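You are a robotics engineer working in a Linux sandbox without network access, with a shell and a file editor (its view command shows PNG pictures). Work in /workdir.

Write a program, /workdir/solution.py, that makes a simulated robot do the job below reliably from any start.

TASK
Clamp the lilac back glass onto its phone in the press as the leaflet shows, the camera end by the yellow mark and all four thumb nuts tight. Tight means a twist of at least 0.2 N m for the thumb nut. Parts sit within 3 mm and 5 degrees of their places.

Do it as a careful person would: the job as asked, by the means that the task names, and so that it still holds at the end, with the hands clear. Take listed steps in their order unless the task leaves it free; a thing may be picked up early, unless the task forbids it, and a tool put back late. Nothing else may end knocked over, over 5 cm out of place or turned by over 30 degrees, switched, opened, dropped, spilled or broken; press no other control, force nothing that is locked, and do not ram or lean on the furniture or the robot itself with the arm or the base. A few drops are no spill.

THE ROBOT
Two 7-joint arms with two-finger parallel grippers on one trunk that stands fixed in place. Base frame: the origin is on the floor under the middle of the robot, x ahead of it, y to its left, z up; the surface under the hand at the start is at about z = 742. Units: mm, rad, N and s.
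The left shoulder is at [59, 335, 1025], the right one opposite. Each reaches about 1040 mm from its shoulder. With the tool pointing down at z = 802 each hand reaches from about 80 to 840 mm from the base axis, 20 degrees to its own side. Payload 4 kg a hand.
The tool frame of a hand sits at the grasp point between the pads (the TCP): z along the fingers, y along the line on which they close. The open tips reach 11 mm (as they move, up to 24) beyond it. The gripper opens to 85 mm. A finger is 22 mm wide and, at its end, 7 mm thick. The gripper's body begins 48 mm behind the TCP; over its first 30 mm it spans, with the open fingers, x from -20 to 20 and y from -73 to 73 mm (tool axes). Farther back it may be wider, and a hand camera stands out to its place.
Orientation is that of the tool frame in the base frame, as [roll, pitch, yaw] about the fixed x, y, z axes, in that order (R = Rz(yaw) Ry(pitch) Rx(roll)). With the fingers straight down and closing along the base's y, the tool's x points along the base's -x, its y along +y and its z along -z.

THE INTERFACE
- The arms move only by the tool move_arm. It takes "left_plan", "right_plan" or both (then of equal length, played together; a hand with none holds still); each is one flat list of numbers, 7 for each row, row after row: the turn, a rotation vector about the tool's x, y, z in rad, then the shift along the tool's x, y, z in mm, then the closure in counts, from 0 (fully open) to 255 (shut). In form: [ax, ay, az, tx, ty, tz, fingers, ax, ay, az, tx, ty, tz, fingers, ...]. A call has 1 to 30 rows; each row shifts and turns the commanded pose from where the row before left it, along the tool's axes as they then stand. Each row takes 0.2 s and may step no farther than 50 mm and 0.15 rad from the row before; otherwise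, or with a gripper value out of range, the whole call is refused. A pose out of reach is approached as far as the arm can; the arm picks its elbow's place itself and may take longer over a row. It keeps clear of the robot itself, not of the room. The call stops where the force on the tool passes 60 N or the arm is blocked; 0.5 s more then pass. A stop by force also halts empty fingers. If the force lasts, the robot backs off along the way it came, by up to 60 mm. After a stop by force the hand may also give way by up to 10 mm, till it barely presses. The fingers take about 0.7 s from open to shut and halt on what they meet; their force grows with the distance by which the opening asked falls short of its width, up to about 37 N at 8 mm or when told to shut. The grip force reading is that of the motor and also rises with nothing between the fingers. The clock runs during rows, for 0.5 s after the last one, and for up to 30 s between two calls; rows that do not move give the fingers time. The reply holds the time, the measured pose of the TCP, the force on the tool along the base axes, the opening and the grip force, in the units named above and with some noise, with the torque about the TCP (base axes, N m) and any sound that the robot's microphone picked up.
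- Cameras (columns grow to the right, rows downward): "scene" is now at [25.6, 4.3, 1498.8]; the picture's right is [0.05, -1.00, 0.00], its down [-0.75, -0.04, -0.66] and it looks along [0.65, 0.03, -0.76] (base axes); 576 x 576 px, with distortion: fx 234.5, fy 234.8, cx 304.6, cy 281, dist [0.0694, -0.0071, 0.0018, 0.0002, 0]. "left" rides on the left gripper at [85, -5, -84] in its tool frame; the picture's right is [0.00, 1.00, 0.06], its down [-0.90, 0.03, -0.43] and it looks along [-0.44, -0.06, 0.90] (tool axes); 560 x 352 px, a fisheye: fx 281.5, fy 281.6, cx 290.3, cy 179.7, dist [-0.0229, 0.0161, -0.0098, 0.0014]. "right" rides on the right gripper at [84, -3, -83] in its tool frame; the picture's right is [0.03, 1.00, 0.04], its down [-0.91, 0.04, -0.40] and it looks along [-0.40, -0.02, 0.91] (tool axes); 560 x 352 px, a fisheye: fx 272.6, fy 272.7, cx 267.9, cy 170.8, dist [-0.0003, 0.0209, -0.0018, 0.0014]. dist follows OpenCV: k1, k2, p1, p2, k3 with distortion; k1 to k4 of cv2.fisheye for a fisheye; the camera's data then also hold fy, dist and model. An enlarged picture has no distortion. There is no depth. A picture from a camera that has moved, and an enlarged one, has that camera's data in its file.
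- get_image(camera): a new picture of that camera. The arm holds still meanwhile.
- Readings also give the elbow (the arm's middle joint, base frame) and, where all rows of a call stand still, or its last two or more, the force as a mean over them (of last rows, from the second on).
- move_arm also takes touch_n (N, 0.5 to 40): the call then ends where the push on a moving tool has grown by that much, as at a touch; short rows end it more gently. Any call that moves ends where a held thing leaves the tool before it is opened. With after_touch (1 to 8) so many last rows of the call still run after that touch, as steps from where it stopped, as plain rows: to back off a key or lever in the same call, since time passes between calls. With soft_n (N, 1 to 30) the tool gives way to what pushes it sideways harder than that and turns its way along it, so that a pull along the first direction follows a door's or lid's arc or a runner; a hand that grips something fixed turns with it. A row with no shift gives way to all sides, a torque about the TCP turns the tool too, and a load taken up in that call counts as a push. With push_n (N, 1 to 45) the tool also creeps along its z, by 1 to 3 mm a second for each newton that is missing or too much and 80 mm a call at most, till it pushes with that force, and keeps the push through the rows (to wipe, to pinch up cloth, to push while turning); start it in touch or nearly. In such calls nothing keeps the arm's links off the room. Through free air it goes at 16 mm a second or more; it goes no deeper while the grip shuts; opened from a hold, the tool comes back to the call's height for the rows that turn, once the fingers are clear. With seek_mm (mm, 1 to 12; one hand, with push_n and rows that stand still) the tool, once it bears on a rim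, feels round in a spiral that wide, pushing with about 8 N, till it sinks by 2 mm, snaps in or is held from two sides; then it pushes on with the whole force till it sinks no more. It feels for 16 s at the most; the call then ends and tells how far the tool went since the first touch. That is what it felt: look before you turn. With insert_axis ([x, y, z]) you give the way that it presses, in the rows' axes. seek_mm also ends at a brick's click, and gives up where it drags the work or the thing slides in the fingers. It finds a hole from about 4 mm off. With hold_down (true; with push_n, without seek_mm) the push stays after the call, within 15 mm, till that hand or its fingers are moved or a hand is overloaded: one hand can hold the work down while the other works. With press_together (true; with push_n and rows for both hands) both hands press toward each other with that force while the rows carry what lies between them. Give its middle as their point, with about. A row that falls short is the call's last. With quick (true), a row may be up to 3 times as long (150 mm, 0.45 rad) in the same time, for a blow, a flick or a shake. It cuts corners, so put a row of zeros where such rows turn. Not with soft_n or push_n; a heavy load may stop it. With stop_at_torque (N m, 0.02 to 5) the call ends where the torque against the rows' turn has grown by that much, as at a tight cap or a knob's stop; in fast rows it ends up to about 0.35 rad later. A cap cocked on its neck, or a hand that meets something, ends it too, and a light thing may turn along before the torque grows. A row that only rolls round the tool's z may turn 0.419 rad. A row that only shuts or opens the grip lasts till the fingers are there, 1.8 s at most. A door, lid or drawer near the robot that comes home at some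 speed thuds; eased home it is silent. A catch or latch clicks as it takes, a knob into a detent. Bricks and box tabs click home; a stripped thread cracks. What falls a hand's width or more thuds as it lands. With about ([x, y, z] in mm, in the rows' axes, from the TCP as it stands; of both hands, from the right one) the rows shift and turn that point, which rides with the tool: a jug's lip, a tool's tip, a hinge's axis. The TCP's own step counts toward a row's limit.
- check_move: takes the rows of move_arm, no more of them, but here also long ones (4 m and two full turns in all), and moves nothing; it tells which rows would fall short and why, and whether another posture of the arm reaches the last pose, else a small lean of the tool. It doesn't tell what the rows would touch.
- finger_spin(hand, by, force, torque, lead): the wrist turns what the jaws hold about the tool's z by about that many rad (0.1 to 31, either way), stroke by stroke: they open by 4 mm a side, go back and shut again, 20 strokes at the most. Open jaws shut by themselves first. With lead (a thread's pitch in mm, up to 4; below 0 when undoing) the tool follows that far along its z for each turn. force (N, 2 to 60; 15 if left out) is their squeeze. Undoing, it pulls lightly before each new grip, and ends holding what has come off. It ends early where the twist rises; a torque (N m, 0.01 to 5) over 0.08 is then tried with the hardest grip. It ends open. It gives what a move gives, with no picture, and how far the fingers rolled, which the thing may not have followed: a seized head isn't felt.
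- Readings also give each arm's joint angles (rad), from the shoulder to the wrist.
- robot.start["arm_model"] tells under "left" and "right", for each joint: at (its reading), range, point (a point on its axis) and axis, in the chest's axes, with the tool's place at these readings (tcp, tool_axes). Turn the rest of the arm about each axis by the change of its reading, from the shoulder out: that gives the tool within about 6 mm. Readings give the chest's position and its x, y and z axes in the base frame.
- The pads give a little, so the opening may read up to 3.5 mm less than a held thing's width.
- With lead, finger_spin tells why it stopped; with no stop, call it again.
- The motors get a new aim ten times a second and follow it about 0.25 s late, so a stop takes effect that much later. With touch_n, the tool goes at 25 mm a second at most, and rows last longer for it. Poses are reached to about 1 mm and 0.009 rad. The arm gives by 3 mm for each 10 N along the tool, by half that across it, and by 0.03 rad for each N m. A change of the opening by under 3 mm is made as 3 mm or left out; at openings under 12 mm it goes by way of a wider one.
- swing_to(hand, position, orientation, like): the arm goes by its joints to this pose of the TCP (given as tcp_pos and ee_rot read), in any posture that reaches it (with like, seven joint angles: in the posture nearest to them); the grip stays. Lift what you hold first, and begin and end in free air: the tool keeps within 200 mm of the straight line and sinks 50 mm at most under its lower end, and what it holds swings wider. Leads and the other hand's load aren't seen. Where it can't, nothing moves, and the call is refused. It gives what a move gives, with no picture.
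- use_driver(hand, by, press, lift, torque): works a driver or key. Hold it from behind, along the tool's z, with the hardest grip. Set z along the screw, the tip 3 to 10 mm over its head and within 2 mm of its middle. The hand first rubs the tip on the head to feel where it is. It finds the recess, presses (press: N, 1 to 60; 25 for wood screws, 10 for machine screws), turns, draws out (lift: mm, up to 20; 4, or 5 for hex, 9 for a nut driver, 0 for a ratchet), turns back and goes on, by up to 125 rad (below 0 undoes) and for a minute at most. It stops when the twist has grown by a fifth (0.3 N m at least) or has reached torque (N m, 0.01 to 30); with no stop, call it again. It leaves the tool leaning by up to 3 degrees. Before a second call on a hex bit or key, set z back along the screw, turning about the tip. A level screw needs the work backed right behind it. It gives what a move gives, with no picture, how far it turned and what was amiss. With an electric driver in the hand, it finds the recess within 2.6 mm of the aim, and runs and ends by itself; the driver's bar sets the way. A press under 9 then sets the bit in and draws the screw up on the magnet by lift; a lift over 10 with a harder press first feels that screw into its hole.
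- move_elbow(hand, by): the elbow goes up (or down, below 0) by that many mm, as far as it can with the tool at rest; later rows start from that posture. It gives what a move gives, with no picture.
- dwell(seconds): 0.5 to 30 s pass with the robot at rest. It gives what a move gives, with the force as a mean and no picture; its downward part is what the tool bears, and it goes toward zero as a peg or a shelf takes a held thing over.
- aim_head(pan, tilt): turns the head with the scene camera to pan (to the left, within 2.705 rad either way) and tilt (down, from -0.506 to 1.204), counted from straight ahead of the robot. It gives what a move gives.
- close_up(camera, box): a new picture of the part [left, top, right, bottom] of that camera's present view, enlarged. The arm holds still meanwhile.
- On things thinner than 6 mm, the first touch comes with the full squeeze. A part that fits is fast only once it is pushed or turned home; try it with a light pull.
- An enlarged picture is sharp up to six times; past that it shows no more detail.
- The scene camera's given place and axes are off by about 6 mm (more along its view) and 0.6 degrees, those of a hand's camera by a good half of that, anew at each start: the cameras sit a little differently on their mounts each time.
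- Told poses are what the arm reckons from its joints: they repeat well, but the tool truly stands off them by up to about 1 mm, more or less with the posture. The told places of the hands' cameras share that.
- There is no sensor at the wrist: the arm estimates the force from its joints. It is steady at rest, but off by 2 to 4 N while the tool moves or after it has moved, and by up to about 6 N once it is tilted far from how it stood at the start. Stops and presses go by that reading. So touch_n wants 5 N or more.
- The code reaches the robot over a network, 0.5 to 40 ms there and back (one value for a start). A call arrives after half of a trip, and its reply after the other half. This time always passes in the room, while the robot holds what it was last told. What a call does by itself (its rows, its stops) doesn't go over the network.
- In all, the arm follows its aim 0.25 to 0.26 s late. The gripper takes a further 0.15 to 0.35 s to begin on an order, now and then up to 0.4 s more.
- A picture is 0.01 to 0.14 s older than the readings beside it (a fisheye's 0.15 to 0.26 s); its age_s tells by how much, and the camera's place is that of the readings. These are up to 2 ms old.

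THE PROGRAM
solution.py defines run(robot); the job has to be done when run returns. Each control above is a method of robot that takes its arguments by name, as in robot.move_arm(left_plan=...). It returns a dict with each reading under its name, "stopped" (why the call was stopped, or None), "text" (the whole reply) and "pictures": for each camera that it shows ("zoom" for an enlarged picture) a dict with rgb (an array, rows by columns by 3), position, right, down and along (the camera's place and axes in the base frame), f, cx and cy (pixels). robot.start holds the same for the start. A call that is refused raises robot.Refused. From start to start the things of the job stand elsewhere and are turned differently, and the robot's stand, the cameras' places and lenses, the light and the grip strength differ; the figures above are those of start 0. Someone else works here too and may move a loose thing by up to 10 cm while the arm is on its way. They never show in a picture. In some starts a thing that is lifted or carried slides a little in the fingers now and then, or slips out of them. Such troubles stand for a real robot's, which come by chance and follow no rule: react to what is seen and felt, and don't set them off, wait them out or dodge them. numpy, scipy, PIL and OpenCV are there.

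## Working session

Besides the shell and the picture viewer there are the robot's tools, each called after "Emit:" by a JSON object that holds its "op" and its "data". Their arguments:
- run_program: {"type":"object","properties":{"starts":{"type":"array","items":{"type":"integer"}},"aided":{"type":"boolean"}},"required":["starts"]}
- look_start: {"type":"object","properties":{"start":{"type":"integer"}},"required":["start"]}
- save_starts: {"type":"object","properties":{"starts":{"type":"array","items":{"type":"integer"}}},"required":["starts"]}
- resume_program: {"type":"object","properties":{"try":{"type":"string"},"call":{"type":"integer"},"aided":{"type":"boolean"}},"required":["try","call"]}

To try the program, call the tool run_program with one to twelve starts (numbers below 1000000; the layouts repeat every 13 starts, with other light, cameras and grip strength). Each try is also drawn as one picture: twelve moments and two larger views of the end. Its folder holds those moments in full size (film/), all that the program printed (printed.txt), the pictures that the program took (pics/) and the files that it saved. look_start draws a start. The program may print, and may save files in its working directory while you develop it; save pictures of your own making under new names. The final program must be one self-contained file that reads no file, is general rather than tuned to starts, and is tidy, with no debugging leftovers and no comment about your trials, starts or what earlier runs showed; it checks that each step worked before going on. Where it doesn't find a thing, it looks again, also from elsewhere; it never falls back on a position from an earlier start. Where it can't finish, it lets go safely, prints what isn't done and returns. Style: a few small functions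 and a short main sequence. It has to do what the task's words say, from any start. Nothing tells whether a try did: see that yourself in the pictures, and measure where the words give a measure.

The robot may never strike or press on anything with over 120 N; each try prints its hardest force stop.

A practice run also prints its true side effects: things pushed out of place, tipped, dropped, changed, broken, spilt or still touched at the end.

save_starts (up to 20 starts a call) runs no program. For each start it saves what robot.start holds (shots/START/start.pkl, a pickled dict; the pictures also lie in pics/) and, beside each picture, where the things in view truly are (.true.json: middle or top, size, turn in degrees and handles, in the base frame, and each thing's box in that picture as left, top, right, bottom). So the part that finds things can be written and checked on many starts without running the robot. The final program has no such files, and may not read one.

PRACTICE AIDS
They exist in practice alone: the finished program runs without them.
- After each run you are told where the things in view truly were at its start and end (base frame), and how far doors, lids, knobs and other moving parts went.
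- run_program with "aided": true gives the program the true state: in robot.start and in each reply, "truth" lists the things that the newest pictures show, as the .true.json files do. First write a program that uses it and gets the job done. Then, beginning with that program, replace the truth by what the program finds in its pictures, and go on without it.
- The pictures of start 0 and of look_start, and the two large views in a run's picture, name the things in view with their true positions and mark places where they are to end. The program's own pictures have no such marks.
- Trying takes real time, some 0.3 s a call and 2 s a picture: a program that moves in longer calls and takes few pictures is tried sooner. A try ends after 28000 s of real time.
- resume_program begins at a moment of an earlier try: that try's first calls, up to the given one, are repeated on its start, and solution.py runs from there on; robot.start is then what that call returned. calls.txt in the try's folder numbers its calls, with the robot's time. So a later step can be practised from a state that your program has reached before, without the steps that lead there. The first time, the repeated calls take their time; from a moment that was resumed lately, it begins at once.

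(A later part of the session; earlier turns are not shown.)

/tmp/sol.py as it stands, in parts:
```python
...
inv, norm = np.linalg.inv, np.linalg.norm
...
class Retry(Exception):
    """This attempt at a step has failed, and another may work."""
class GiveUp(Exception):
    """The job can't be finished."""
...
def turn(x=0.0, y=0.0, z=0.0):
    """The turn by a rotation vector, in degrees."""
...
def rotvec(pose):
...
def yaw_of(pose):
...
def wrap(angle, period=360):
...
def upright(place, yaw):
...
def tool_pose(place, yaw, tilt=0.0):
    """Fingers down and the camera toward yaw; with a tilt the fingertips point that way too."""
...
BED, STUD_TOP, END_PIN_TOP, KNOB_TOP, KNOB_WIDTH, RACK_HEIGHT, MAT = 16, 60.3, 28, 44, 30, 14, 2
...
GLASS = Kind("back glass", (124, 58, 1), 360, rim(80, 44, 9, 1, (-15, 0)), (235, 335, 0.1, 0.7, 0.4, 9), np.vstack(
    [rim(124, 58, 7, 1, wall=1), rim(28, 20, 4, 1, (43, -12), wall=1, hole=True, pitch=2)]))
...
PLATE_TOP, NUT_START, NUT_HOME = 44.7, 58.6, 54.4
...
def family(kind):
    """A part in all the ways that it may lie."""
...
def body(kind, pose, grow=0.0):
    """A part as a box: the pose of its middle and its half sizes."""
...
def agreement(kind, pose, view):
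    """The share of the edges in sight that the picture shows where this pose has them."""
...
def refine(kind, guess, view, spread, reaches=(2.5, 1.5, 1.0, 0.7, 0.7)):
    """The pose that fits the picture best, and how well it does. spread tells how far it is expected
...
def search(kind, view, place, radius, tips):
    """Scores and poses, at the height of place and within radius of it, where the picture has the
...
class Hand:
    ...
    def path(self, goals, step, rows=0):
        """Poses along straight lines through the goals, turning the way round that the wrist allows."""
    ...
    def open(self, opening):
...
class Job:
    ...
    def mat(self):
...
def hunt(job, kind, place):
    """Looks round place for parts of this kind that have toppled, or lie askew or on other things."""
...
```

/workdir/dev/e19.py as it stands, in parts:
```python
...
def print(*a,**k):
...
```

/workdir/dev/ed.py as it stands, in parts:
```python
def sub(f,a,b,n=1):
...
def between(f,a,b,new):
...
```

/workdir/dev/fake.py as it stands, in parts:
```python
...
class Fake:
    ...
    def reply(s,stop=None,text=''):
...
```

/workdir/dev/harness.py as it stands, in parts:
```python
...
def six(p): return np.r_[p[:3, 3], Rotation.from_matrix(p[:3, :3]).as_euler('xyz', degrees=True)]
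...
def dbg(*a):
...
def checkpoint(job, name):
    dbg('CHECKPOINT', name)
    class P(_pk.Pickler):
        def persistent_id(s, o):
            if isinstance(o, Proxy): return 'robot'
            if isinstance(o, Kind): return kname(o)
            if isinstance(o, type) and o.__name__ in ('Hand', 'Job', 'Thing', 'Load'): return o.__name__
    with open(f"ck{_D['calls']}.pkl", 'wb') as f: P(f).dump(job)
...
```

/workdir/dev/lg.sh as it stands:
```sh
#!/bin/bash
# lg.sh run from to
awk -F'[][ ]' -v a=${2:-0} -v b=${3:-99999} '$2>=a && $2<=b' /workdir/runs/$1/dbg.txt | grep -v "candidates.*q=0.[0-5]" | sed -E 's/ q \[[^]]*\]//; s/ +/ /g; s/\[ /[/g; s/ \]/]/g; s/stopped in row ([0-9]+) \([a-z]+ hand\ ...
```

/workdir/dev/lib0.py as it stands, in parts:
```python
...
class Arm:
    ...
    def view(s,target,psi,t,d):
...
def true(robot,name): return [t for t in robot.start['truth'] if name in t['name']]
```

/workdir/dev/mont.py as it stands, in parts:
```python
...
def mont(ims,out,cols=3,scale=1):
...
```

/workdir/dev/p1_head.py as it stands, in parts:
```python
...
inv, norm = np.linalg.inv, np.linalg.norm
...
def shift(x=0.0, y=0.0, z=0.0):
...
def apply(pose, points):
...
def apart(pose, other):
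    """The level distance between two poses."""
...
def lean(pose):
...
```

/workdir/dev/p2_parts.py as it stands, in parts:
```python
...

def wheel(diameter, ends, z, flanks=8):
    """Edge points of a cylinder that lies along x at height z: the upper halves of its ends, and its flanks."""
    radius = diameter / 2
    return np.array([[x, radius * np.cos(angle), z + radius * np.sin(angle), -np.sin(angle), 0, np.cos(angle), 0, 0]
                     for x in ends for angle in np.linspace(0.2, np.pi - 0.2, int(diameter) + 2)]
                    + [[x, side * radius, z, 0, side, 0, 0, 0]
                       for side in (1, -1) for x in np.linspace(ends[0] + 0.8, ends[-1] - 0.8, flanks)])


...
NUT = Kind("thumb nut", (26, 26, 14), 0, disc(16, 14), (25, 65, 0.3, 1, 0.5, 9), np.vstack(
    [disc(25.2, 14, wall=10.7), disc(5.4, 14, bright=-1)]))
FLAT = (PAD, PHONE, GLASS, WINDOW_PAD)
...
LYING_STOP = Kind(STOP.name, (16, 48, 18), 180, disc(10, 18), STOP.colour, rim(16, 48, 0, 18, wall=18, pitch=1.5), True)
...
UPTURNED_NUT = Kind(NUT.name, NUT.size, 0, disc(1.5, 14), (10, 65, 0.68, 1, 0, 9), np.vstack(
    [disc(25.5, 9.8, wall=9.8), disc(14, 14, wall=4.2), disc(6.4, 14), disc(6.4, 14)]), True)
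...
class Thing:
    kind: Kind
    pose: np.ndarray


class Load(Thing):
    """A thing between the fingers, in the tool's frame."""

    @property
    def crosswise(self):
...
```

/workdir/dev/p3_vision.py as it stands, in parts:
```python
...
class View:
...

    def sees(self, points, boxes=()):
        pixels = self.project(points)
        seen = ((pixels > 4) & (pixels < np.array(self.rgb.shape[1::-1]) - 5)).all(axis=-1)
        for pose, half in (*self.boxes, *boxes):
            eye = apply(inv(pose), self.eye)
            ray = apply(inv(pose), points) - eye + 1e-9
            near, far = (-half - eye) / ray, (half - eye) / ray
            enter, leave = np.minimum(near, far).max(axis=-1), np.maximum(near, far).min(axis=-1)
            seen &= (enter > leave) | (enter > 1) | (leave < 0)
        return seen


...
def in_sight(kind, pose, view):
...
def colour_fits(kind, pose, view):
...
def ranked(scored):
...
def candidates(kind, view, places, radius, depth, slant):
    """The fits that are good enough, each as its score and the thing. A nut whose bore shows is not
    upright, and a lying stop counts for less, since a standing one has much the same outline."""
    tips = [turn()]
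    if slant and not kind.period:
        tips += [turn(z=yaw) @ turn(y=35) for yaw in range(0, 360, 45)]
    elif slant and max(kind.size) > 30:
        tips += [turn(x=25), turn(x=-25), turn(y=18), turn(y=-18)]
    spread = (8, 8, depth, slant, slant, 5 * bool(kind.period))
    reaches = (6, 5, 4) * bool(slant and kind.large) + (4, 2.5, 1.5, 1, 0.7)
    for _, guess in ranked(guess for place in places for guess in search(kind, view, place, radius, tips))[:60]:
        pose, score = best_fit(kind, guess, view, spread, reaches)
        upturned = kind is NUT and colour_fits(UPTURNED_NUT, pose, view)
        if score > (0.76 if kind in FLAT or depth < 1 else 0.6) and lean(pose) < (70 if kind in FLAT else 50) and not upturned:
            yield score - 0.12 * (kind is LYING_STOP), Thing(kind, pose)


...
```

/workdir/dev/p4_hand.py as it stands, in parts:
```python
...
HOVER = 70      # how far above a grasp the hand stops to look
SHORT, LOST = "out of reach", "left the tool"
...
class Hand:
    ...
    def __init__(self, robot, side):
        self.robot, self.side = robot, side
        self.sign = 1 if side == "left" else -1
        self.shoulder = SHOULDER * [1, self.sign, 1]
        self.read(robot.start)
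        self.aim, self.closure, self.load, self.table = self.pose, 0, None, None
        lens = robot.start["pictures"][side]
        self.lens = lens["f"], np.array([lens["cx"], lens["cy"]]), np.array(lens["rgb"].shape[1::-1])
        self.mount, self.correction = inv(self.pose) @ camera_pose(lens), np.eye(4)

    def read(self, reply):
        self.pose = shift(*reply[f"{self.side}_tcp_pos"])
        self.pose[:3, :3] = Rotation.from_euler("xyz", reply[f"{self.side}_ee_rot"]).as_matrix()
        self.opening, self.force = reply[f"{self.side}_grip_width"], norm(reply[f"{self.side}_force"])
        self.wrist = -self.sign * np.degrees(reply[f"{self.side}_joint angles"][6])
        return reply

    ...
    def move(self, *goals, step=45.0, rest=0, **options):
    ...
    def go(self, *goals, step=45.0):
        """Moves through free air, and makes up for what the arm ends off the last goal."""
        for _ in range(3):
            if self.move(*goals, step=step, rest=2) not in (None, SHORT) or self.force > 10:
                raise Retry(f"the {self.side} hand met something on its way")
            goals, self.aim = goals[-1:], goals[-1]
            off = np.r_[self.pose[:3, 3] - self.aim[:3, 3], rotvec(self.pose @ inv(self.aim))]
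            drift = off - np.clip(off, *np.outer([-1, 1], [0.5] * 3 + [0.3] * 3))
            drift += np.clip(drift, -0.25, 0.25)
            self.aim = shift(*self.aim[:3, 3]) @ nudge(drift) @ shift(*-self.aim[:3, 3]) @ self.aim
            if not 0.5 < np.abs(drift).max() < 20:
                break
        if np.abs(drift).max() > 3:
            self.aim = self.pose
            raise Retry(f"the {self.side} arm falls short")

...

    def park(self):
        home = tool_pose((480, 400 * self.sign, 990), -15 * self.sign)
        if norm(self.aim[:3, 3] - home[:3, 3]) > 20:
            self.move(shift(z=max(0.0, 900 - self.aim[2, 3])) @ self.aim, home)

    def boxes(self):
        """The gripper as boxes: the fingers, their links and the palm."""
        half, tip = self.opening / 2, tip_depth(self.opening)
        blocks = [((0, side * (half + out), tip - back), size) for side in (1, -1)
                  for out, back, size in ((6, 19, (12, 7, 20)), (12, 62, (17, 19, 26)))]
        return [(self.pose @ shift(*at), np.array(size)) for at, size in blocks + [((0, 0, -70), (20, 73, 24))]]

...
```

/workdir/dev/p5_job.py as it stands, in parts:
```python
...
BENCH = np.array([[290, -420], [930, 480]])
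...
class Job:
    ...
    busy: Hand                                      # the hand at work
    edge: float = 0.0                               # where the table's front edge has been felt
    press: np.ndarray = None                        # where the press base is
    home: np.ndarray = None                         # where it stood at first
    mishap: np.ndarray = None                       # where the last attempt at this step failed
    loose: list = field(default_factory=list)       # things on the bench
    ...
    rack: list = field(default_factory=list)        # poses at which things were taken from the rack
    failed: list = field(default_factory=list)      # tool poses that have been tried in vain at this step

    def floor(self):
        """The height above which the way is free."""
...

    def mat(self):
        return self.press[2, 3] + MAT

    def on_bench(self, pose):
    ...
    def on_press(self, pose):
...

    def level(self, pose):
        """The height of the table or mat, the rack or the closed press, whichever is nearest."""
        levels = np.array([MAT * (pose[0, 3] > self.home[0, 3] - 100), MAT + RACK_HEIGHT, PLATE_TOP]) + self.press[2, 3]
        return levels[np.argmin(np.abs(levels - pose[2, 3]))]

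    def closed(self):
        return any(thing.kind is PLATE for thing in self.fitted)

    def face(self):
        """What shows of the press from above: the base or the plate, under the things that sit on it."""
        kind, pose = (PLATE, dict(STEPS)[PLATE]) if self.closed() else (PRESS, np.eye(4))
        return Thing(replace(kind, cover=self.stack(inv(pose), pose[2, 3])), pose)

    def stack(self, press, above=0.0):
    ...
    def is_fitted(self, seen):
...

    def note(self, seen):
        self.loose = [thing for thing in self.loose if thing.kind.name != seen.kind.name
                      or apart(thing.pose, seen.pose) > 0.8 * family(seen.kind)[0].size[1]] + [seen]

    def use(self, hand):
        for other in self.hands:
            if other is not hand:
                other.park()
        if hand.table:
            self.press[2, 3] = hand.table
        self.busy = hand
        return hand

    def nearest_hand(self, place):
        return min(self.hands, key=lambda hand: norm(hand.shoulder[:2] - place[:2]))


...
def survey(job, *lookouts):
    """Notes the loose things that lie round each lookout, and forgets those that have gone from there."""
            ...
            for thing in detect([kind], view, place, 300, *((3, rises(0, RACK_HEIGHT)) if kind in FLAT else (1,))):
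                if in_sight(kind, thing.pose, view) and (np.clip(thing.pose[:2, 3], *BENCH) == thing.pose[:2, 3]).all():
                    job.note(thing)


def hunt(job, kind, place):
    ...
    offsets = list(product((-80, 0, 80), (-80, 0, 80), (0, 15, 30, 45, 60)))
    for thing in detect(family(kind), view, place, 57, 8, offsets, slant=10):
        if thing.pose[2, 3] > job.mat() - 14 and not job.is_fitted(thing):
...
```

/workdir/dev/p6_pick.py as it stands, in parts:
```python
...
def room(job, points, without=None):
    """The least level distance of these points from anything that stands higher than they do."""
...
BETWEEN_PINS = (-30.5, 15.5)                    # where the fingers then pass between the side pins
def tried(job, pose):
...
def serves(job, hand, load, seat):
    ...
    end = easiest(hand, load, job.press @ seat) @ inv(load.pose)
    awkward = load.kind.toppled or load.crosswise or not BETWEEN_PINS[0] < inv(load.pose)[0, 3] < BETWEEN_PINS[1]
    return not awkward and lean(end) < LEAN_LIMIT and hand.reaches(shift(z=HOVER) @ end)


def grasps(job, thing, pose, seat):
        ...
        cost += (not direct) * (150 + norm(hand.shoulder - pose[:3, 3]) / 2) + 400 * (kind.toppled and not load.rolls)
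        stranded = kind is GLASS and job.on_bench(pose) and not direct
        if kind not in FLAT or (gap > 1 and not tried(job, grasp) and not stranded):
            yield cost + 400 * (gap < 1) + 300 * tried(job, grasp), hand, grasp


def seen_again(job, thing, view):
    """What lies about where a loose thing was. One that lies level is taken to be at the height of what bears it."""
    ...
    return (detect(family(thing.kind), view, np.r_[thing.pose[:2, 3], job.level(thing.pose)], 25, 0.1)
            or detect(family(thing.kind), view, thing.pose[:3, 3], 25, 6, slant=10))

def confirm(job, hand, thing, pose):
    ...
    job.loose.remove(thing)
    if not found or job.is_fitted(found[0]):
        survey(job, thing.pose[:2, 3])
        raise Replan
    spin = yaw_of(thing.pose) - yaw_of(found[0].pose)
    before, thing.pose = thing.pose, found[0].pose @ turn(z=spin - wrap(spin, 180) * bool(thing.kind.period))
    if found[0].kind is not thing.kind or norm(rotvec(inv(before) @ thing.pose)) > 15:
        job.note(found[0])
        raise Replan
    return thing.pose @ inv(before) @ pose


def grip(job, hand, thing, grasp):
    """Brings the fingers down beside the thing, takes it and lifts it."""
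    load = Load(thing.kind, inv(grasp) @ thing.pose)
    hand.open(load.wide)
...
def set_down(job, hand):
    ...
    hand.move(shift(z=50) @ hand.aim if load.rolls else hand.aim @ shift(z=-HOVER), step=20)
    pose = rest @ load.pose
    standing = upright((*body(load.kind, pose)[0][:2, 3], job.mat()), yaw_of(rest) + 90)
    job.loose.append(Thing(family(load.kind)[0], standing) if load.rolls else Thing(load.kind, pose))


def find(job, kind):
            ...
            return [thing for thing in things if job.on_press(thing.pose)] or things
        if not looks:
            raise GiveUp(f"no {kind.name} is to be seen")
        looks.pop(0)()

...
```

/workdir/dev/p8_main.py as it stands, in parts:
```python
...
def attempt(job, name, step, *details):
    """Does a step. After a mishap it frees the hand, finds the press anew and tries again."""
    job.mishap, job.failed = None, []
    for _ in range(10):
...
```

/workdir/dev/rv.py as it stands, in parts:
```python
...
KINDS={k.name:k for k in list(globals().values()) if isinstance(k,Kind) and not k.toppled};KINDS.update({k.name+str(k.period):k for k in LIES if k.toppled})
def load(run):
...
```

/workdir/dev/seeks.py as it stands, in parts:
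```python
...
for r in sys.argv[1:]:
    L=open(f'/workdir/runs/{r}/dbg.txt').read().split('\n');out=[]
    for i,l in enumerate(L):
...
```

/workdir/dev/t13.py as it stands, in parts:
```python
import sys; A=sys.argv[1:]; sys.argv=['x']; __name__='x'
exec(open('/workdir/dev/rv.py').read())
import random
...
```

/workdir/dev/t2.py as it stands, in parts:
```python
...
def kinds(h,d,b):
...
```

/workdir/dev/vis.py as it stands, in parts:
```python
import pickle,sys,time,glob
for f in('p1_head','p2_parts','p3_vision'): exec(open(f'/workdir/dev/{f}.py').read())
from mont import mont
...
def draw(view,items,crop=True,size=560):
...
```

```bash
cd /workdir/dev; mkdir -p old/v37; cp p[0-9]_*.py old/v37/; cat ed.py; cat fake.py; python3 layouts.py 2>/dev/null | tail -5
```

```text
def sub(f,a,b,n=1):
    s=open('/workdir/dev/'+f).read();assert s.count(a)>=1,(f,a);assert n==0 or s.count(a)==n,(f,a,s.count(a));open('/workdir/dev/'+f,'w').write(s.replace(a,b))
def between(f,a,b,new):
    s=open('/workdir/dev/'+f).read();i=s.index(a);j=s.index(b,i+1) if b else len(s);open('/workdir/dev/'+f,'w').write(s[:i]+new+s[j:])
"""kinematic smoke test: python3 fake.py [slip_probability] [n]"""
import pickle,json,glob,sys,traceback,random,io,contextlib
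src=''.join(open(f).read() for f in sorted(glob.glob('/workdir/dev/p[0-9]_*.py')));open('/tmp/sol.py','w').write(src)
exec(compile(src,'/tmp/sol.py','exec'))
def colour_fits(*a):return True
def dbg(*a):pass
def six(p):return 0
def checkpoint(*a):pass
if 'run' not in globals(): exec(open('/workdir/dev/e8.py').read());run=dev
ALL=(PRESS,STOP,PAD,PHONE,GLASS,WINDOW_PAD,PLATE,SPACER,NUT)
class Fake:
    class Refused(Exception):pass
    def __init__(s,n,p):
        s.start=pickle.load(open(f'/workdir/shots/{n}/start.pkl','rb'));s.p=p;s.calls=0
        T=json.load(open(f'/workdir/shots/{n}/pics/000_scene.true.json'));T=T if isinstance(T,list) else T['things']
        s.T=[Thing([k for k in ALL if all(w in t['name'].split() for w in k.name.split())][0],upright((*t['centre'][:2],t['foot_top_z'][0]),t['yaw'])) for t in T]
        s.press=s.T[0];s.table=s.press.pose[2,3]-2
        s.H={x:Hand(s,x) for x in('left','right')};s.held={'left':[],'right':[]}
    def reply(s,stop=None,text=''):
        r=dict(stopped=stop,text=text,pictures={},t=0);s.calls+=1
        for x,h in s.H.items(): r.update({x+'_tcp_pos':h.pose[:3,3].tolist(),x+'_ee_rot':Rotation.from_matrix(h.pose[:3,:3]).as_euler('xyz').tolist(),x+'_grip_width':float(h.opening),x+'_force':[0,0,0],x+'_torque':[0,0,.4*bool(s.held[x] and getattr(s,'tight',0))],x+'_joint angles':[0]*6+[-h.sign*np.radians(h.roll(h.pose))]})
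        return r
    def settle(s,t,fell=0):
        l=inv(s.press.pose)@t.pose
        if t.kind.toppled and lean(t.pose)>50:
            c=body(t.kind,t.pose)[0];y=bearing(t.pose[:3,1]);k=t.kind
            t.kind=LYING_NUT if k is UPTURNED_NUT else UPTURNED_NUT if k is LYING_NUT and t.pose[2,0]<0 else family(k)[0]
            t.pose=upright(c[:,3],bearing(-t.pose[:3,2]) if k is UPTURNED_NUT else y)
        if fell: t.kind=random.choice(family(t.kind))
        for k,seat in STEPS:
            if k is t.kind and apart(l,seat)<2: t.pose=shift(z=seat[2,3]-l[2,3])@t.pose;return
        rack=t.kind in FLAT and t.pose[1,3]>220 and t.pose[0,3]>600
        t.pose=upright((*t.pose[:2,3],s.table+(45 if abs(l[0,3])<95 and abs(l[1,3])<55 and t.kind is not PRESS else 16 if rack else 2*(t.pose[0,3]>590))),yaw_of(t.pose))
    def move_arm(s,left_plan=None,right_plan=None,**o):
        P={x:np.reshape(p,(-1,7)) for x,p in(('left',left_plan),('right',right_plan)) if p is not None};json.dumps([left_plan,right_plan,o])
        for x,rows in P.items():
            assert 1<=len(rows)<=30 and norm(rows[:,:3],axis=1).max()<=.15 and norm(rows[:,3:6],axis=1).max()<=50,'refused'
            h=s.H[x]
            for r in rows:
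                old=h.pose;h.pose=h.pose@shift(*r[3:6])@turn(*np.degrees(r[:3]));ask=max(0,85.3-r[6]/3);tip=apply(h.pose,[0,0,tip_depth(h.opening)])
                if norm(apply(h.pose,[0,0,-WRIST_TO_TCP])-h.shoulder)>ARM_SPAN+12: h.pose=old;return s.reply(None,SHORT)
                if s.held[x] and ask>h.opening:
                    if len(s.held[x])==1: s.settle(s.held[x][0][0])
                    s.held[x]=[]
                if not s.held[x]:
                    for t in s.T[::-1]:
                        l=apply(inv(t.pose),tip);w=6 if t.kind is PRESS else Load(t.kind,inv(h.pose)@t.pose).width
                        if ask<w<h.opening and (min(norm(l[:2]-STUDS,axis=1))<12 and l[2]<45 if t.kind is PRESS else abs(l[0])<(50 if t.kind in FLAT else 7) and abs(l[1])<7 and abs(l[2]-TIPS.get(t.kind,2)-2)<7):
                            on=[u for u in s.T if apart(u.pose,s.press.pose)<95] if t.kind is NUT and t.pose[2,3]>s.table+50 and t.pose[2,3]<s.table+57.5 else [t]
                            s.held[x]=[(u,inv(h.pose)@u.pose) for u in on];ask=w;break
                    h.opening=ask
                    for t in s.T:
                        l=apply(inv(t.pose),apply(old,[0,0,tip_depth(h.opening)]));d=(h.pose-old)[:3,3];m=apply(inv(t.pose),tip)
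                        if t.kind is GLASS and 'push_n' in o and abs(l[0])<62 and abs(l[1])<29: z=t.pose[2,3];t.pose=h.pose@inv(old)@t.pose;t.pose[2,3]=z
                        elif t.kind in FLAT+(STOP,) and o.get('touch_n')==15 and l[2]<12 and abs(m[0])<t.kind.size[0]/2+11 and abs(m[1])<t.kind.size[1]/2+11: t.pose=shift(d[0],d[1])@t.pose
                if s.held[x] and norm(r[3:6])<1e-6 and abs(r[2])>.01 and len(s.held[x])>1:
                    n=min([t for t in s.T if t.kind is NUT],key=lambda t:apart(t.pose,h.pose));s.tight=n.pose[2,3]-s.press.pose[2,3]<NUT_HOME-.3
                    if not s.tight: n.pose=shift(z=-r[2]/6.28)@n.pose
                    s.held[x]=[(u,inv(h.pose)@u.pose) for u,g in s.held[x]]
                    if s.tight and 'stop_at_torque' in o: return s.reply('torque')
                for t,g in s.held[x]: t.pose=h.pose@g
                l=apply(inv(s.press.pose),apply(old,[0,0,tip_depth(h.opening)]))
                if x=='left' and len(P)==2 and abs(lean(old)-40)<1 and abs(abs(l[0])-85)<1 and abs(r[4])>.5:
                    for t in [u for u in s.T if apart(u.pose,s.press.pose)<95]: t.pose=h.pose@inv(old)@t.pose
                if len(s.held[x])==1 and norm(r[3:6])>10 and random.random()<s.p: s.settle(s.held[x][0][0],1);s.held[x]=[];h.opening=max(0,85.3-r[6]/3);return s.reply('the held thing left the tool')
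                l=apply(inv(s.press.pose),tip)
                if not s.held[x] and norm(l[:2])<25 and l[2]<16: h.pose=shift(z=16-l[2])@h.pose;return s.reply('touch')
                if tip[2]<s.table-5.5 and tip[0]>320: h.pose=old;return s.reply('touch')
        return s.reply()
    def close_up(s,camera,box):
        h=s.H[camera];f,c,_=h.lens;b=np.reshape(box,(2,2));a=(b.mean(0)-c)/f;p=h.pose@h.mount@turn(*np.degrees([-a[1],a[0],0]));json.dumps(box)
        return dict(pictures={'zoom':dict(rgb=np.zeros((560,560,3),np.uint8),position=p[:3,3],right=p[:3,0],down=p[:3,1],along=p[:3,2],f=280/np.tan((b[1]-b[0]).max()/2/f),cx=280,cy=280)})
    def finger_spin(s,hand,by,**o):
        json.dumps([by,o]);s.H[hand].opening=40;s.spun=1;s.held[hand]=[]
        n=min([t for t in s.T if t.kind is NUT],key=lambda t:apart(t.pose,s.H[hand].pose));left=n.pose[2,3]-s.press.pose[2,3]-NUT_HOME;d=min(left,min(by,15)/6.28);n.pose=shift(z=-d)@n.pose
        r=s.reply('the twist at the wrist rose to the torque asked for' if d==left else None);r['fingers rolled']=d*6.28;return r
def same(k,a,b): return b@turn(z=k.period*round(wrap(yaw_of(a)-yaw_of(b))/k.period) if k.period else yaw_of(a)-yaw_of(b))
def refine(kind,guess,view,spread,*a,**k):
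    t=min([t for t in W.T if t.kind.edges is kind.edges],key=lambda t:norm((t.pose-guess)[:,3]),default=None)
    return (same(kind,guess,t.pose),.95) if t and norm((t.pose-guess)[:,3])<8 else (guess,.1)
def detect(kinds,view,place,radius,depth,offsets=((0,0,0),),slant=0):
    return sorted([Thing(t.kind,t.pose.copy()) for t in W.T if any(t.kind.edges is k.edges for k in kinds) and any(norm(t.pose[:2,3]-p[:2])<radius and abs(t.pose[2,3]-p[2])<max(4,depth+2) for p in place[:3]+np.array(offsets)) and view.sees(apply(t.pose,t.kind.edges[:,:3])).mean()>.4],key=lambda t:apart(t.pose,shift(*place[:3])))
def find_stud(view,top): return top
def one(i):
    global W
    random.seed(i);W=Fake(i%13,float(sys.argv[1]) if len(sys.argv)>1 else 0);out=io.StringIO();err=''
    try:
        with contextlib.redirect_stdout(out): run(W)
    except GiveUp as e: err='GIVEUP '+str(e)
    except Exception as e: err=' '.join(f'{x.name}:{x.lineno}' for x in traceback.extract_tb(e.__traceback__)[-4:])+' '+repr(e)[:90]
    ok=sum(any(t.kind is k and norm((inv(W.press.pose)@t.pose-seat)[:,3])<6 for t in W.T) for k,seat in STEPS)
    L=out.getvalue().strip().split('\n')
    M=sorted(set(l[:70] for l in L if "slipped" not in l and l and "Done" not in l))
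    return f'{i}:{W.calls}/{sum("slipped" in l for l in L)}'+(f' placed {ok} {M[:4]} {err}\n' if M or err or ok<15 else ' ')
if __name__=='__main__':
    from multiprocessing import Pool
    for r in Pool(2).imap(one,range(int(sys.argv[2]) if len(sys.argv)>2 else 13)): print(r,end='')
```

```bash
cd /workdir/dev; ./lg.sh 037_start23 124 129 150 | head -12;  ./lg.sh 037_start23 166 171 150 | head -12; ./lg.sh 037_start23 165 165 150 | grep "fit#" | sort -t= -k2 -r | head -5
```

```text
[124 371s] l [438.5 108.1 841.3] [-179.9 -12.1 1.9] w 85.2 0.0 F [0.9,0.5,0.0] Tz 0.24 
[125 371s] fit#28 candidates end stop [460.5 104.5 752. -6.4 5.1 2.1] q=0.92 d [3. -1.5 10.1 -6. -12.9 -1.1] true [462.0,106.0] 756.0 -88.0 0
[125 371s] fit#28 candidates end stop [462.9 106.2 755.8 -0.2 -0.2 2.] q=1.00 d [2.6 0.3 12.5 -0.2 -0.2 -1.2] true [462.0,106.0] 756.0 -88.0 0
[125 371s] fit#28 candidates end stop [470.3 106. 755.5 -1.9 -19.8 3.2] q=0.64 d [6.1 0.1 10.9 -1.9 -1.8 -0.] true [462.0,106.0] 756.0 -88.0 0
[125 371s] fit#28 candidates end stop [460.5 104.5 751.9 -6.4 5. 2.1] q=0.93 d [1.2 1.3 10.1 18.6 3.6 4.] true [462.0,106.0] 756.0 -88.0 0
[125 371s] fit#28 candidates end stop [460.4 106.6 751.7 3.1 5.1 1.7] q=0.94 d [0.8 -1.8 10.1 -21.9 4. -3.6] true [462.0,106.0] 756.0 -88.0 0
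[125 371s] fit#28 candidates end stop180 [468.8 105.9 768.8 -30.5 3. 93.] q=0.68 d [-1.4 -18.6 19.4 -5.5 1.6 3.7] true [462.0,106.0] 756.0 -88.0 0
[126 375s] l [438.6 108.1 841.3] [-179.9 -12. 1.9] w 26.8 0.0 F [0.9,0.4,0.0] Tz 0.25 
[127 376s] l [453.4 106. 803.9] [179.6 -12.2 2.] w 26.8 0.0 F [0.5,0.1,1.7] Tz 0.1 
[128 378s] l [457.3 106.9 784.4] [179.7 -12.1 2.1] w 27.2 1.1 F [-1.7,0.9,2.3] Tz 0.27 t9
[129 383s] l [457. 109. 784.1] [-179.9 -12.2 1.7] w 22.8 25.2 F [-0.7,4.6,3.1] Tz -0.16 
[129 383s] PRINT fitting the end stop: it isn't between the fingers
[166 542s] l [463.9 63.7 868.4] [-171.7 23.7 -87.3] w 85.2 0.0 F [-0.3,-1.4,-0.7] Tz 0.12 
[167 542s] fit#40 candidates end stop180 [466.3 89.3 774.6 -1.5 -12.8 89.9] q=0.81 d [5. -0.7 -8.2 -1.6 5.2 -0.4] true [463.0,107.0] 756.0 -89.0 0
[168 546s] l [463.9 63.7 868.4] [-171.7 23.6 -87.3] w 57.2 0.1 F [-0.3,-1.4,-0.7] Tz 0.12 
[169 547s] l [464.9 61.1 821.9] [-178.2 32.9 -89.5] w 57.2 0.1 F [-1.3,0.5,-1.3] Tz -0.04 
[170 549s] l [466.3 77. 797.1] [-178.2 32.9 -89.5] w 57.2 0.0 F [-1.1,-0.2,0.6] Tz -0.07 t9
[171 550s] l [466.3 76.9 797.1] [-178.2 32.9 -89.5] w 39.3 0.1 F [-1.0,-0.2,0.6] Tz -0.06 
[171 550s] PRINT fitting the end stop: it isn't between the fingers
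[165 510s] fit#39 candidates end stop180 [456.6 212.9 736.6 0.4 -0.1 79.2] q=1.00 d [9.5 2. -2.8 0.1 -18.1 0.8] true [458.0,211.0] 740.0 157.0 90
[165 510s] fit#39 candidates end stop180 [456.6 212.9 736.6 0.4 -0.1 79.2] q=1.00 d [2.5 2.3 -5.6 0.4 -0.1 0.8] true [458.0,211.0] 740.0 157.0 90
[165 510s] fit#39 candidates end stop180 [457. 212.4 737.4 -0.1 -0.2 79.] q=1.00 d [14. 37. -21.1 24.2 -6.3 13.4] true [458.0,211.0] 740.0 157.0 90
[165 510s] fit#39 candidates end stop180 [456.8 212.7 736.9 0.2 -0.1 79.2] q=1.00 d [10.8 9.6 -20.3 0.2 -0.1 0.7] true [458.0,211.0] 740.0 157.0 90
[165 510s] fit#39 candidates end stop180 [456.8 212.7 736.9 0.2 -0.2 79.2] q=1.00 d [-1.5 9.8 -20.9 0.5 17.8 0.7] true [458.0,211.0] 740.0 157.0 90
```

```bash
cd /workdir/dev; cat > edit.py <<'E'
from ed import *
# parts
sub('p2_parts.py',"def wheel(diameter, ends, z, flanks=8):","XX",0) if 0 else 0
sub('p1_head.py',"def wheel(","def wheel(",0) if 0 else 0
sub('p2_parts.py',"def wheel(diameter, ends, z, flanks=8):","def wheel(diameter, ends, z, flanks=18):")
sub('p2_parts.py','''    kind: Kind
    pose: np.ndarray

''','''    kind: Kind
    pose: np.ndarray

    @property
    def middle(self):
        return apply(self.pose, (0, 0, self.kind.size[2] / 2))

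''')
# vision
sub('p3_vision.py','''    def sees(self, points, boxes=()):''','''    def between(self, point, other):
        """How far apart two points are across the line of sight."""
        return norm(np.cross(other - point, point - self.eye)) / norm(point - self.eye)

    def sees(self, points, boxes=()):''')
between('p3_vision.py','''        upturned = kind is NUT''','def find_stud','''        good = score > (0.6 if kind.large and kind not in FLAT and depth >= 1 else 0.76 if kind.large else 0.7)
        upturned = kind is NUT and colour_fits(UPTURNED_NUT, pose, view)
        if good and lean(pose) < (70 if kind in FLAT else 50) and colour_fits(kind, pose, view) and not upturned:
            yield score - 0.12 * (kind is LYING_STOP), Thing(kind, pose)


def detect(kinds, view, place, radius, depth, offsets=((0, 0, 0),), slant=0, doubt=lambda thing: 0):
    """All things of these kinds, the nearest to place first. They are sought within radius of these
    offsets from place, and may lie about depth off that height and lean by about slant. Of fits that
    overlap in the picture, the one is kept whose score less its doubt is highest."""
    places, found = place[:3] + np.array(offsets), []
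    fits = [fit for kind in kinds for fit in candidates(kind, view, places, radius, depth, slant)]
    for _, thing in ranked((score - doubt(thing), thing) for score, thing in fits):
        if all(view.between(thing.middle, other.middle) > 0.8 * kinds[0].size[1] for other in found):
            found.append(thing)
    return sorted(found, key=lambda thing: apart(thing.pose, shift(*place[:3])))


''')
E
python3 edit.py; grep -n "def wheel" p*.py; python3 - <<'E'
import json,glob
Y=[]
for f in glob.glob('/workdir/shots/*/pics/000_scene.true.json'):
    T=json.load(open(f));T=T if isinstance(T,list) else T['things']
    Y+=[(t['centre'][1],t['centre'][0],t['name']) for t in T]
Y.sort();print(Y[:3],Y[-3:],max(y[1] for y in Y))
E
```

```text
p2_parts.py:34:def wheel(diameter, ends, z, flanks=18):
[(-499.0, 684.0, 'new element'), (-346.0, 722.0, 'nylon spacer'), (-346.0, 722.0, 'nylon spacer')] [(369.0, 846.0, 'windowed silicone pad'), (369.0, 846.0, 'windowed silicone pad'), (369.0, 846.0, 'windowed silicone pad')] 885.0
```

```bash
cd /workdir/dev; cat > edit.py <<'E'
from ed import *
sub('p3_vision.py',"good = score > (0.6 if kind.large and kind not in FLAT and depth >= 1 else 0.76 if kind.large else 0.7)","good = score > (0.76 if kind in FLAT or depth < 1 else 0.6 if kind.large else 0.7)")
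# job
between('p5_job.py','    def level(self, pose):','    def closed(self):','''    def level(self, pose):
        """The height of what bears a thing: the press, or else the bench or the rack, whichever is nearer."""
        if self.on_press(pose):
            return self.press[2, 3] + (PLATE_TOP if self.closed() else BED)
        levels = np.array([MAT * (pose[0, 3] > self.home[0, 3] - 100), MAT + RACK_HEIGHT]) + self.press[2, 3]
        return levels[np.argmin(np.abs(levels - pose[2, 3]))]

    def doubt(self, thing):
        """One picture tells little of a small part's height and lean, but it most likely lies level on something."""
        off = abs(thing.pose[2, 3] - self.level(thing.pose)) / 100 + lean(thing.pose) / 300
        return 0 if thing.kind.large or self.is_fitted(thing) else min(0.12, off)

''')
between('p5_job.py','    def note(self, seen):','    def nearest_hand','''    def note(self, seen):
        if (np.clip(seen.pose[:2, 3], *BENCH) == seen.pose[:2, 3]).all():
            self.loose = [thing for thing in self.loose if thing.kind.name != seen.kind.name
                          or apart(thing.pose, seen.pose) > 0.8 * family(seen.kind)[0].size[1]] + [seen]

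    def use(self, hand):
        for other in sorted(self.hands, key=lambda other: other is hand):
            if other is not hand or hand.cramped:
                other.park()
        if hand.table:
            self.press[2, 3] = hand.table
        self.busy = hand
        return hand

''')
sub('p5_job.py','''                if in_sight(kind, thing.pose, view) and (np.clip(thing.pose[:2, 3], *BENCH) == thing.pose[:2, 3]).all():''','''                if in_sight(kind, thing.pose, view):''')
sub('p5_job.py','offsets, slant=10):','offsets, slant=10, doubt=job.doubt):')
sub('p5_job.py','''    failed: list = field(default_factory=list)      # tool poses that have been tried in vain at this step
''','''    failed: list = field(default_factory=list)      # tool poses that have been tried in vain at this step
    searches: int = 0                               # how often a missing part has been looked for at this step
''')
# hand
sub('p4_hand.py','''        self.read(robot.start)
        self.aim, self.closure, self.load, self.table = self.pose, 0, None, None
''','''        self.posture, self.cramped = [float(angle) for angle in robot.start[f"{side}_joint angles"]], False
        self.read(robot.start)
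        self.aim, self.closure, self.load, self.table = self.pose, 0, None, None
''')
sub('p4_hand.py','''        self.wrist = -self.sign * np.degrees(reply[f"{self.side}_joint angles"][6])
''','''        *_, bend, roll = np.degrees(reply[f"{self.side}_joint angles"])
        self.wrist, self.cramped = -self.sign * roll, self.cramped or bend < -30
''')
sub('p4_hand.py','''            self.aim = self.pose
            raise Retry(f"the {self.side} arm falls short")''','''            self.aim, self.cramped = self.pose, True
            raise Retry(f"the {self.side} arm falls short")''')
between('p4_hand.py','    def park(self):','    def boxes','''    def park(self):
        """Gets out of the way, and out of a cramped posture."""
        home = tool_pose((480, 400 * self.sign, 990), -15 * self.sign)
        if norm(self.aim[:3, 3] - home[:3, 3]) > 20:
            self.cramped |= self.move(shift(z=max(0.0, 900 - self.aim[2, 3])) @ self.aim, home) == SHORT
        if self.cramped:
            angles = Rotation.from_matrix(home[:3, :3]).as_euler("xyz").tolist()
            self.read(self.robot.swing_to(hand=self.side, position=home[:3, 3].tolist(), orientation=angles, like=self.posture))
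            self.aim, self.cramped = self.pose, False

''')
# pick
sub('p6_pick.py','''    awkward = load.kind.toppled or load.crosswise or not BETWEEN_PINS[0] < inv(load.pose)[0, 3] < BETWEEN_PINS[1]
''','''    on_pins = load.kind in FLAT and not BETWEEN_PINS[0] < (inv(job.press) @ end)[0, 3] < BETWEEN_PINS[1]
    awkward = load.kind.toppled or load.crosswise or on_pins
''')
sub('p6_pick.py','''        stranded = kind is GLASS and job.on_bench(pose) and not direct
        if kind not in FLAT or (gap > 1 and not tried(job, grasp) and not stranded):
            yield cost + 400 * (gap < 1) + 300 * tried(job, grasp), hand, grasp
''','''        stranded = kind is GLASS and job.on_bench(pose) and not direct
        sight = np.linspace(thing.middle, (grasp @ shift(z=-HOVER) @ hand.mount)[:3, 3], 20)
        hidden = not kind.large and room(job, sight[1:], thing) < kind.size[1] / 2
        if kind not in FLAT or (gap > 1 and not tried(job, grasp) and not stranded):
            yield cost + 400 * (gap < 1) + 300 * (hidden + tried(job, grasp)), hand, grasp
''')
sub('p6_pick.py','25, 6, slant=10))','25, 6, slant=10, doubt=job.doubt))')
between('p6_pick.py','''    if not found or job.is_fitted(found[0]):''','def grip(','''    if not found or job.is_fitted(found[0]):
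        job.failed += [pose] * (not thing.kind.large)
        survey(job, thing.pose[:2, 3])
        raise Replan
    spin = yaw_of(thing.pose) - yaw_of(found[0].pose)
    before, thing.pose = thing.pose, found[0].pose @ turn(z=spin - wrap(spin, 180) * bool(thing.kind.period))
    moved = norm(rotvec(inv(before) @ thing.pose)) > 10 or norm((thing.pose - before)[:, 3]) > 8
    if moved or found[0].kind is not thing.kind:
        job.note(found[0])
        raise Replan
    return thing.pose @ inv(before) @ pose


''')
sub('p6_pick.py','''        if not looks:
            raise GiveUp(f"no {kind.name} is to be seen")
''','''        job.searches += 1
        if not looks or job.searches > 50:
            raise GiveUp(f"no {kind.name} is to be seen")
''')
sub('p8_main.py','job.mishap, job.failed = None, []','job.mishap, job.failed, job.searches = None, [], 0')
E
python3 edit.py; grep -n "body(load.kind, pose)\[0\]" p*.py; grep -h "480.*400.*q \[" /workdir/runs/037_start16/dbg.txt | sed 's/.*\. move //; s/F \[.*q/q/' | awk 'NR%12==0' | head -8; python3 - <<'E'
import pickle
for n in (0,3,7):
    s=pickle.load(open(f'/workdir/shots/{n}/start.pkl','rb'));print(s['left_joint angles'],s['right_joint angles'])
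print({k:[j['range'] for j in v['joints']] if 'joints' in v else v.keys() for k,v in s['arm_model'].items()})
E
```

```text
p6_pick.py:304:    standing = upright((*body(load.kind, pose)[0][:2, 3], job.mat()), yaw_of(rest) + 90)
[-0.258, 0.187, -0.705, 1.555, 0.122, 1.442, 2.688] [-0.288, 0.527, -0.925, 1.412, 0.419, 1.407, 2.505]
[0.066, 0.332, -0.585, 1.395, 0.182, 1.468, 2.496] [-0.208, 0.562, -0.848, 1.445, 0.424, 1.326, 2.475]
[-0.047, 0.25, -0.578, 1.497, 0.138, 1.435, 2.604] [-0.609, 0.572, -1.311, 1.466, 0.552, 1.518, 2.454]
{'left': dict_keys(['at', 'range', 'point', 'axis', 'slides', 'tcp', 'tool_axes']), 'right': dict_keys(['at', 'range', 'point', 'axis', 'slides', 'tcp', 'tool_axes'])}
```

```bash
cd /workdir/dev; grep -hE "\[ ?4(79|80)\.. +-?(399|400)\." /workdir/runs/037_start16/dbg.txt | sed 's/.*\. move //; s/ w .*q/ q/' | awk 'NR%7==0' | head -6; python3 - <<'E'
import pickle
s=pickle.load(open(f'/workdir/shots/0/start.pkl','rb'));print(s['arm_model']['left']['range'],s['arm_model']['right']['range'])
E
grep -m2 -A12 "move_arm" /workdir/runs/037_start16/calls.txt | cut -c1-200 | head -8
```

```text
l [479.7 399.1 990. ] [-179.9   -0.2  -14.8] q [ 0.3 -0.1  1.2  0.5] 
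r [ 480.8 -399.1  989.6] [179.9  -0.3  15.1] q [-0.3  0.1  1.2  0.3] 
l [479.6 400.  989.8] [179.9   0.  -15. ] q [ 0.1 -0.   1.2  0.5] 
l [479.5 399.9 990.5] [179.7  -0.2 -15.2] q [ 0.3 -0.1  1.2  0.5] 
l [479.6 399.8 989.8] [179.6   0.2 -15.2] q [ 0.4 -0.1  1.2  0.6] 
[[-3.05433, 3.05433], [-2.19911, 2.19911], [-3.05433, 3.05433], [0.03491, 2.53073], [-3.05433, 3.05433], [-2.04204, 2.04204], [-3.05433, 3.05433]] [[-3.05433, 3.05433], [-2.19911, 2.19911], [-3.05433, 3.05433], [0.03491, 2.53073], [-3.05433, 3.05433], [-2.04204, 2.04204], [-3.05433, 3.05433]]
1 4.7 s move_arm
2 9.6 s move_arm
3 9.7 s close_up
4 16.8 s move_arm
5 18.3 s move_arm
6 21.0 s move_arm
7 25.0 s move_arm
8 26.3 s move_arm
```

```bash
cd /workdir/dev; cat > edit.py <<'E'
from ed import *
between('p4_hand.py','    def park(self):','    def boxes','''    def park(self):
        """Gets out of the way, and out of a cramped posture."""
        home = tool_pose((480, 400 * self.sign, 990), -15 * self.sign)
        if norm((self.aim - home)[:, 3]) > 20 and self.move(shift(z=max(0.0, 900 - self.aim[2, 3])) @ self.aim, home) == SHORT:
            self.move(home)
        if self.cramped:
            angles = Rotation.from_matrix(home[:3, :3]).as_euler("xyz").tolist()
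            with suppress(self.robot.Refused):
                self.read(self.robot.swing_to(hand=self.side, position=home[:3, 3].tolist(), orientation=angles, like=self.posture))
            self.aim, self.cramped = self.pose, False

''')
sub('p4_hand.py','''[float(angle) for angle in robot.start[f"{side}_joint angles"]], False''','''[*map(float, robot.start[f"{side}_joint angles"][:6]), 0.0], False''')
sub('p6_pick.py','''    pose = rest @ load.pose
    standing = upright((*body(load.kind, pose)[0][:2, 3], job.mat()), yaw_of(rest) + 90)
    job.loose.append(Thing(family(load.kind)[0], standing) if load.rolls else Thing(load.kind, pose))
''','''    laid = Thing(load.kind, rest @ load.pose)
    standing = Thing(family(load.kind)[0], upright((*laid.middle[:2], job.mat()), yaw_of(rest) + 90))
    job.loose.append(standing if load.rolls else laid)
''')
sub('fake.py','slant=0):','slant=0,doubt=None):')
sub('fake.py','    def finger_spin(','''    def swing_to(s,hand,position,orientation,like):
        json.dumps([position,orientation,like]);h=s.H[hand];h.pose=shift(*position);h.pose[:3,:3]=Rotation.from_euler('xyz',orientation).as_matrix();return s.reply()
    def finger_spin(''')
E
python3 edit.py; time python3 fake.py 0.015 26
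```

```text
0:473/6 1:617/13 2:458/6 3:463/4 4:456/5 5:440/5 6:471/6 7:444/4 8:374/2 9:286/4 placed 4 ['Stopped, as fitting the back glass failed again and again. Not done: f', "fitting the back glass: it doesn't sit in its place"] 
10:388/3 11:441/4 12:474/6 13:614/10 14:417/3 15:484/6 16:313/5 placed 5 ['Stopped, as fitting the back glass failed again and again. Not done: f', "fitting the back glass: it doesn't sit in its place"] 
17:481/6 18:439/4 19:409/5 20:513/9 21:302/3 placed 5 ['Stopped, as fitting the back glass failed again and again. Not done: f', "fitting the back glass: it doesn't sit in its place"] 
22:417/5 23:384/2 24:473/4 25:391/2 
real	1m1.223s
user	1m55.792s
sys	0m0.647s
```

```bash
cd /workdir/dev; cat > t14.py <<'E'
import sys; A=sys.argv[1:]; sys.argv=['x']
src=open('/workdir/dev/rv.py').read().replace("if __name__=='__main__'","if 0");exec(src)
for f in('p4_hand','p5_job','p6_pick'): exec(open(f'/workdir/dev/{f}.py').read())
import re
def kname(k): return k.name + str(k.period) * k.toppled
def restore(path):
    class U(pickle.Unpickler):
        def persistent_load(s,i): return None if i=='robot' else globals().get(i) or KINDS[i]
    return U(open(path,'rb')).load()
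def one(r):
    L=open(f'/workdir/runs/{r}/dbg.txt').read().split('\n');views,_=load(r);out=[];slip=False
    for i,l in enumerate(L):
        if 'CHECKPOINT' in l: ck=l[1:].split()[0]
        if 'slipped' in l: slip=True
        if 'HUNTED' in l and slip:
            slip=False;name=next(x for x in L[i::-1] if '>> hunt' in x).split('hunt ')[1]
            if name not in A[0].split(','): continue
            n=int(re.search(r'#(\d+)',next(x for x in L[i::-1] if 'fit#' in x)).group(1));n+=not ('fit#' in L[i-1]);v=views[n];job=restore(f'/workdir/runs/{r}/ck{ck}.pkl');job.loose=[]
            place=v.eye+v.pose[:3,2]*(job.mat()-v.eye[2])/v.pose[2,2];globals()['look_at']=lambda *a:v
            hunt(job,KINDS[name],place)
            T=[t for m in range(n,n+3) if m in views for t in views[m].truth or [] if all(w in t['name'].split() for w in name.split())]
            s=[]
            for t in job.loose:
                b=min(T,key=lambda u:norm(u['centre']-t.middle));e=norm(b['centre']-t.middle)
                s.append(f"{kname(t.kind)[len(name):] or 'up'}/{lean(t.pose):.0f}:{b['tilt']} e{e:.0f} q{agreement(t.kind,t.pose,v):.2f}"+(f" @{t.middle.round().astype(int)}" if e>9 else ''))
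            miss={(*map(int,u['centre']),u['tilt']) for u in v.truth if u in T and v.sees(np.array(u['centre'])) and norm(u['centre'][:2]-place[:2])<130 and u['centre'][2]>700 and all(norm(u['centre']-t.middle)>9 for t in job.loose) and not job.is_fitted(Thing(KINDS[name],shift(*u['centre'])))}
            out.append(f"{r[9:]}#{n} {name[:3]} "+' | '.join(s)+(f' MISS {miss}' if miss else ''))
    return '\n'.join(out)
from multiprocessing import Pool
for o in Pool(2).imap(one,sorted(os.path.basename(d) for a in A[1:] for d in glob.glob('/workdir/runs/'+a))): o and print(o,flush=True)
E
time python3 t14.py "spacer,thumb nut" "037*" "034_start2[024]"
```

```text
20#113 spa up/3:0 e1 q0.96
20#123 spa up/3:0 e1 q0.96
20#159 thu up/2:0 e9 q1.00
20#164 thu 0/1:180 e3 q0.94
22#85 spa up/1:0 e2 q0.99 | up/1:0 e0 q0.97 | 180/13:90 e11 q0.92 @[ 739 -185  753]
22#90 spa up/12:0 e2 q1.00 | 180/45:0 e124 q0.75 @[472 136 782]
22#129 thu up/9:0 e5 q1.00 | up/1:0 e9 q0.99 @[ 644 -120  751] | up/11:0 e10 q1.00 @[ 668 -187  752] MISS {(643, -119, 742, 0), (668, -188, 742, 0)}
22#134 thu  MISS {(395, 117, 740, 0)}
24#108 spa 180/8:90 e6 q0.93
24#115 spa 180/7:90 e4 q0.97
24#153 thu up/9:0 e3 q1.00
24#158 thu 0/0:180 e0 q0.92
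15#107 spa 180/10:0 e369 q0.74 @[395 144 746]
15#119 spa up/1:0 e1 q0.98 | 180/23:0 e180 q0.74 @[443 -18 773]
15#130 spa up/1:180 e1 q0.95 | 180/26:180 e112 q0.74 @[511  80 823] | 180/43:180 e155 q0.82 @[396 143 780]
16#94 spa 180/15:180 e119 q0.71 @[445 169 799] | up/2:180 e4 q0.83
16#104 spa 180/45:90 e31 q0.78 @[450 168 812] | up/4:180 e3 q0.84 | up/4:0 e1 q1.00
16#109 spa 180/15:90 e65 q0.74 @[432 176 749] | up/4:180 e4 q0.77 | 180/1:90 e1 q0.92
16#157 thu 0/1:180 e2 q0.75
16#162 thu 0/1:180 e2 q0.73 | 0/1:180 e1 q0.79
16#167 thu 0/0:180 e1 q0.83 | up/5:0 e4 q1.00 MISS {(404, 176, 750, 180)}
17#88 spa 180/7:90 e162 q0.72 @[444 123 794] | 180/4:90 e3 q0.96 | up/43:90 e258 q0.90 @[436 291 811]
17#97 spa 180/8:0 e68 q0.75 @[428 133 754] | up/2:0 e0 q0.98
17#103 spa 180/16:0 e56 q0.74 @[427 127 760] | up/8:0 e2 q1.00
18#93 spa up/0:0 e1 q0.99 | up/0:0 e2 q0.99 | 180/12:0 e129 q0.75 @[ 481 -107  734] | up/0:0 e2 q1.00 | 180/10:0 e171 q0.73 @[452 -91 792]
18#104 spa up/47:90 e221 q0.90 @[420 232 794] | up/47:90 e234 q0.90 @[422 253 794] | up/47:90 e244 q0.91 @[423 270 794] | 180/19:90 e77 q0.71 @[515  68 749] | up/47:90 e270 q0.94 @[412 299 779] | 180/29:90 e185 q0.71 @[402  71 735] | 180/6:90 e6 q0.99
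18#116 spa 180/22:0 e43 q0.76 @[422  86 744] | up/1:0 e1 q0.94
18#140 spa up/1:0 e2 q0.96 | 180/8:0 e127 q0.74 @[519 420 778] | 180/9:0 e130 q0.70 @[542 415 782]
18#156 spa up/10:0 e2 q1.00
18#172 thu 
18#181 thu 360/8:90 e1 q0.84
18#188 thu 0/1:0 e92 q0.89 @[ 613 -197  741] | up/3:0 e14 q0.89 @[ 707 -217  752] MISS {(587, -286, 739, 0)}
18#212 thu up/10:0 e3 q1.00
21#93 spa up/1:0 e29 q1.00 @[412  62 779] MISS {(407, 52, 806, 0)}
21#99 spa 
21#116 spa 180/11:0 e141 q0.76 @[514  85 789] | up/3:0 e2 q0.94
23#129 spa 180/11:0 e204 q0.74 @[505 -26 746] | up/3:0 e0 q1.00
23#139 spa up/21:0 e427 q0.76 @[416 143 748]
23#151 spa up/6:0 e5 q0.92
23#172 spa up/50:0 e72 q0.76 @[527  37 805] | 180/13:0 e82 q0.72 @[509 137 773] | up/1:0 e1 q0.96 | 180/26:0 e189 q0.72 @[626 185 805]
real	4m41.815s
user	8m34.634s
sys	0m7.237s
```

```bash
cd /workdir/dev; grep "fit#134 " /workdir/runs/034_start22/dbg.txt | cut -c1-150 | head -3; python3 - <<'E'
import sys; sys.argv=['x']; __name__='x'
exec(open('/workdir/dev/rv.py').read())
v=load('034_start22')[0][134];p=upright((395,117,733),0)
for d in (0,3,-3):
    q=refine(NUT,shift(z=d)@p,v,(8,8,8,10,10,0),(4,2.5,1.5,1,.7));print(six(q[0]),q[1],colour_fits(NUT,q[0],v),colour_fits(UPTURNED_NUT,q[0],v))
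v2=load('037_start18')[0][104]
mont([draw(v,[(NUT,p)]),draw(v,[],False),draw(v2,[],False)],'/workdir/view/m.png',3,.6)
E
```

```text
[619 1173s] fit#134 candidates thumb nut [396.1 117.5 734.5   0.1   0.9  90. ] q=0.96 d [ 26.7  13.1 -19.1   0.1 -34.1  -0. ] true [395.0, 117.0] 733.
[619 1173s] fit#134 candidates thumb nut [386.8 119.2 728.8   2.2  26.1  -0.2] q=0.78 d [  9.7   4.9 -38.    2.3  -8.9  -0.2] true [395.0, 117.0] 733.
[619 1173s] fit#134 candidates thumb nut [387.5 119.  730.7  19.2  18.6  41.9] q=0.72 d [ 22.9  23.4 -44.7  21.1 -16.4  -3.1] true [395.0, 117.0] 733.
[395.48 118.02 733.29   0.79   0.24   0.  ] 0.9620938628158845 False False
[394.17 116.45 727.51  -8.35  -3.64   0.27] 0.577181208053691 False False
[395.43 117.96 733.26   0.51   0.39   0.  ] 0.9671532846715327 False False
```

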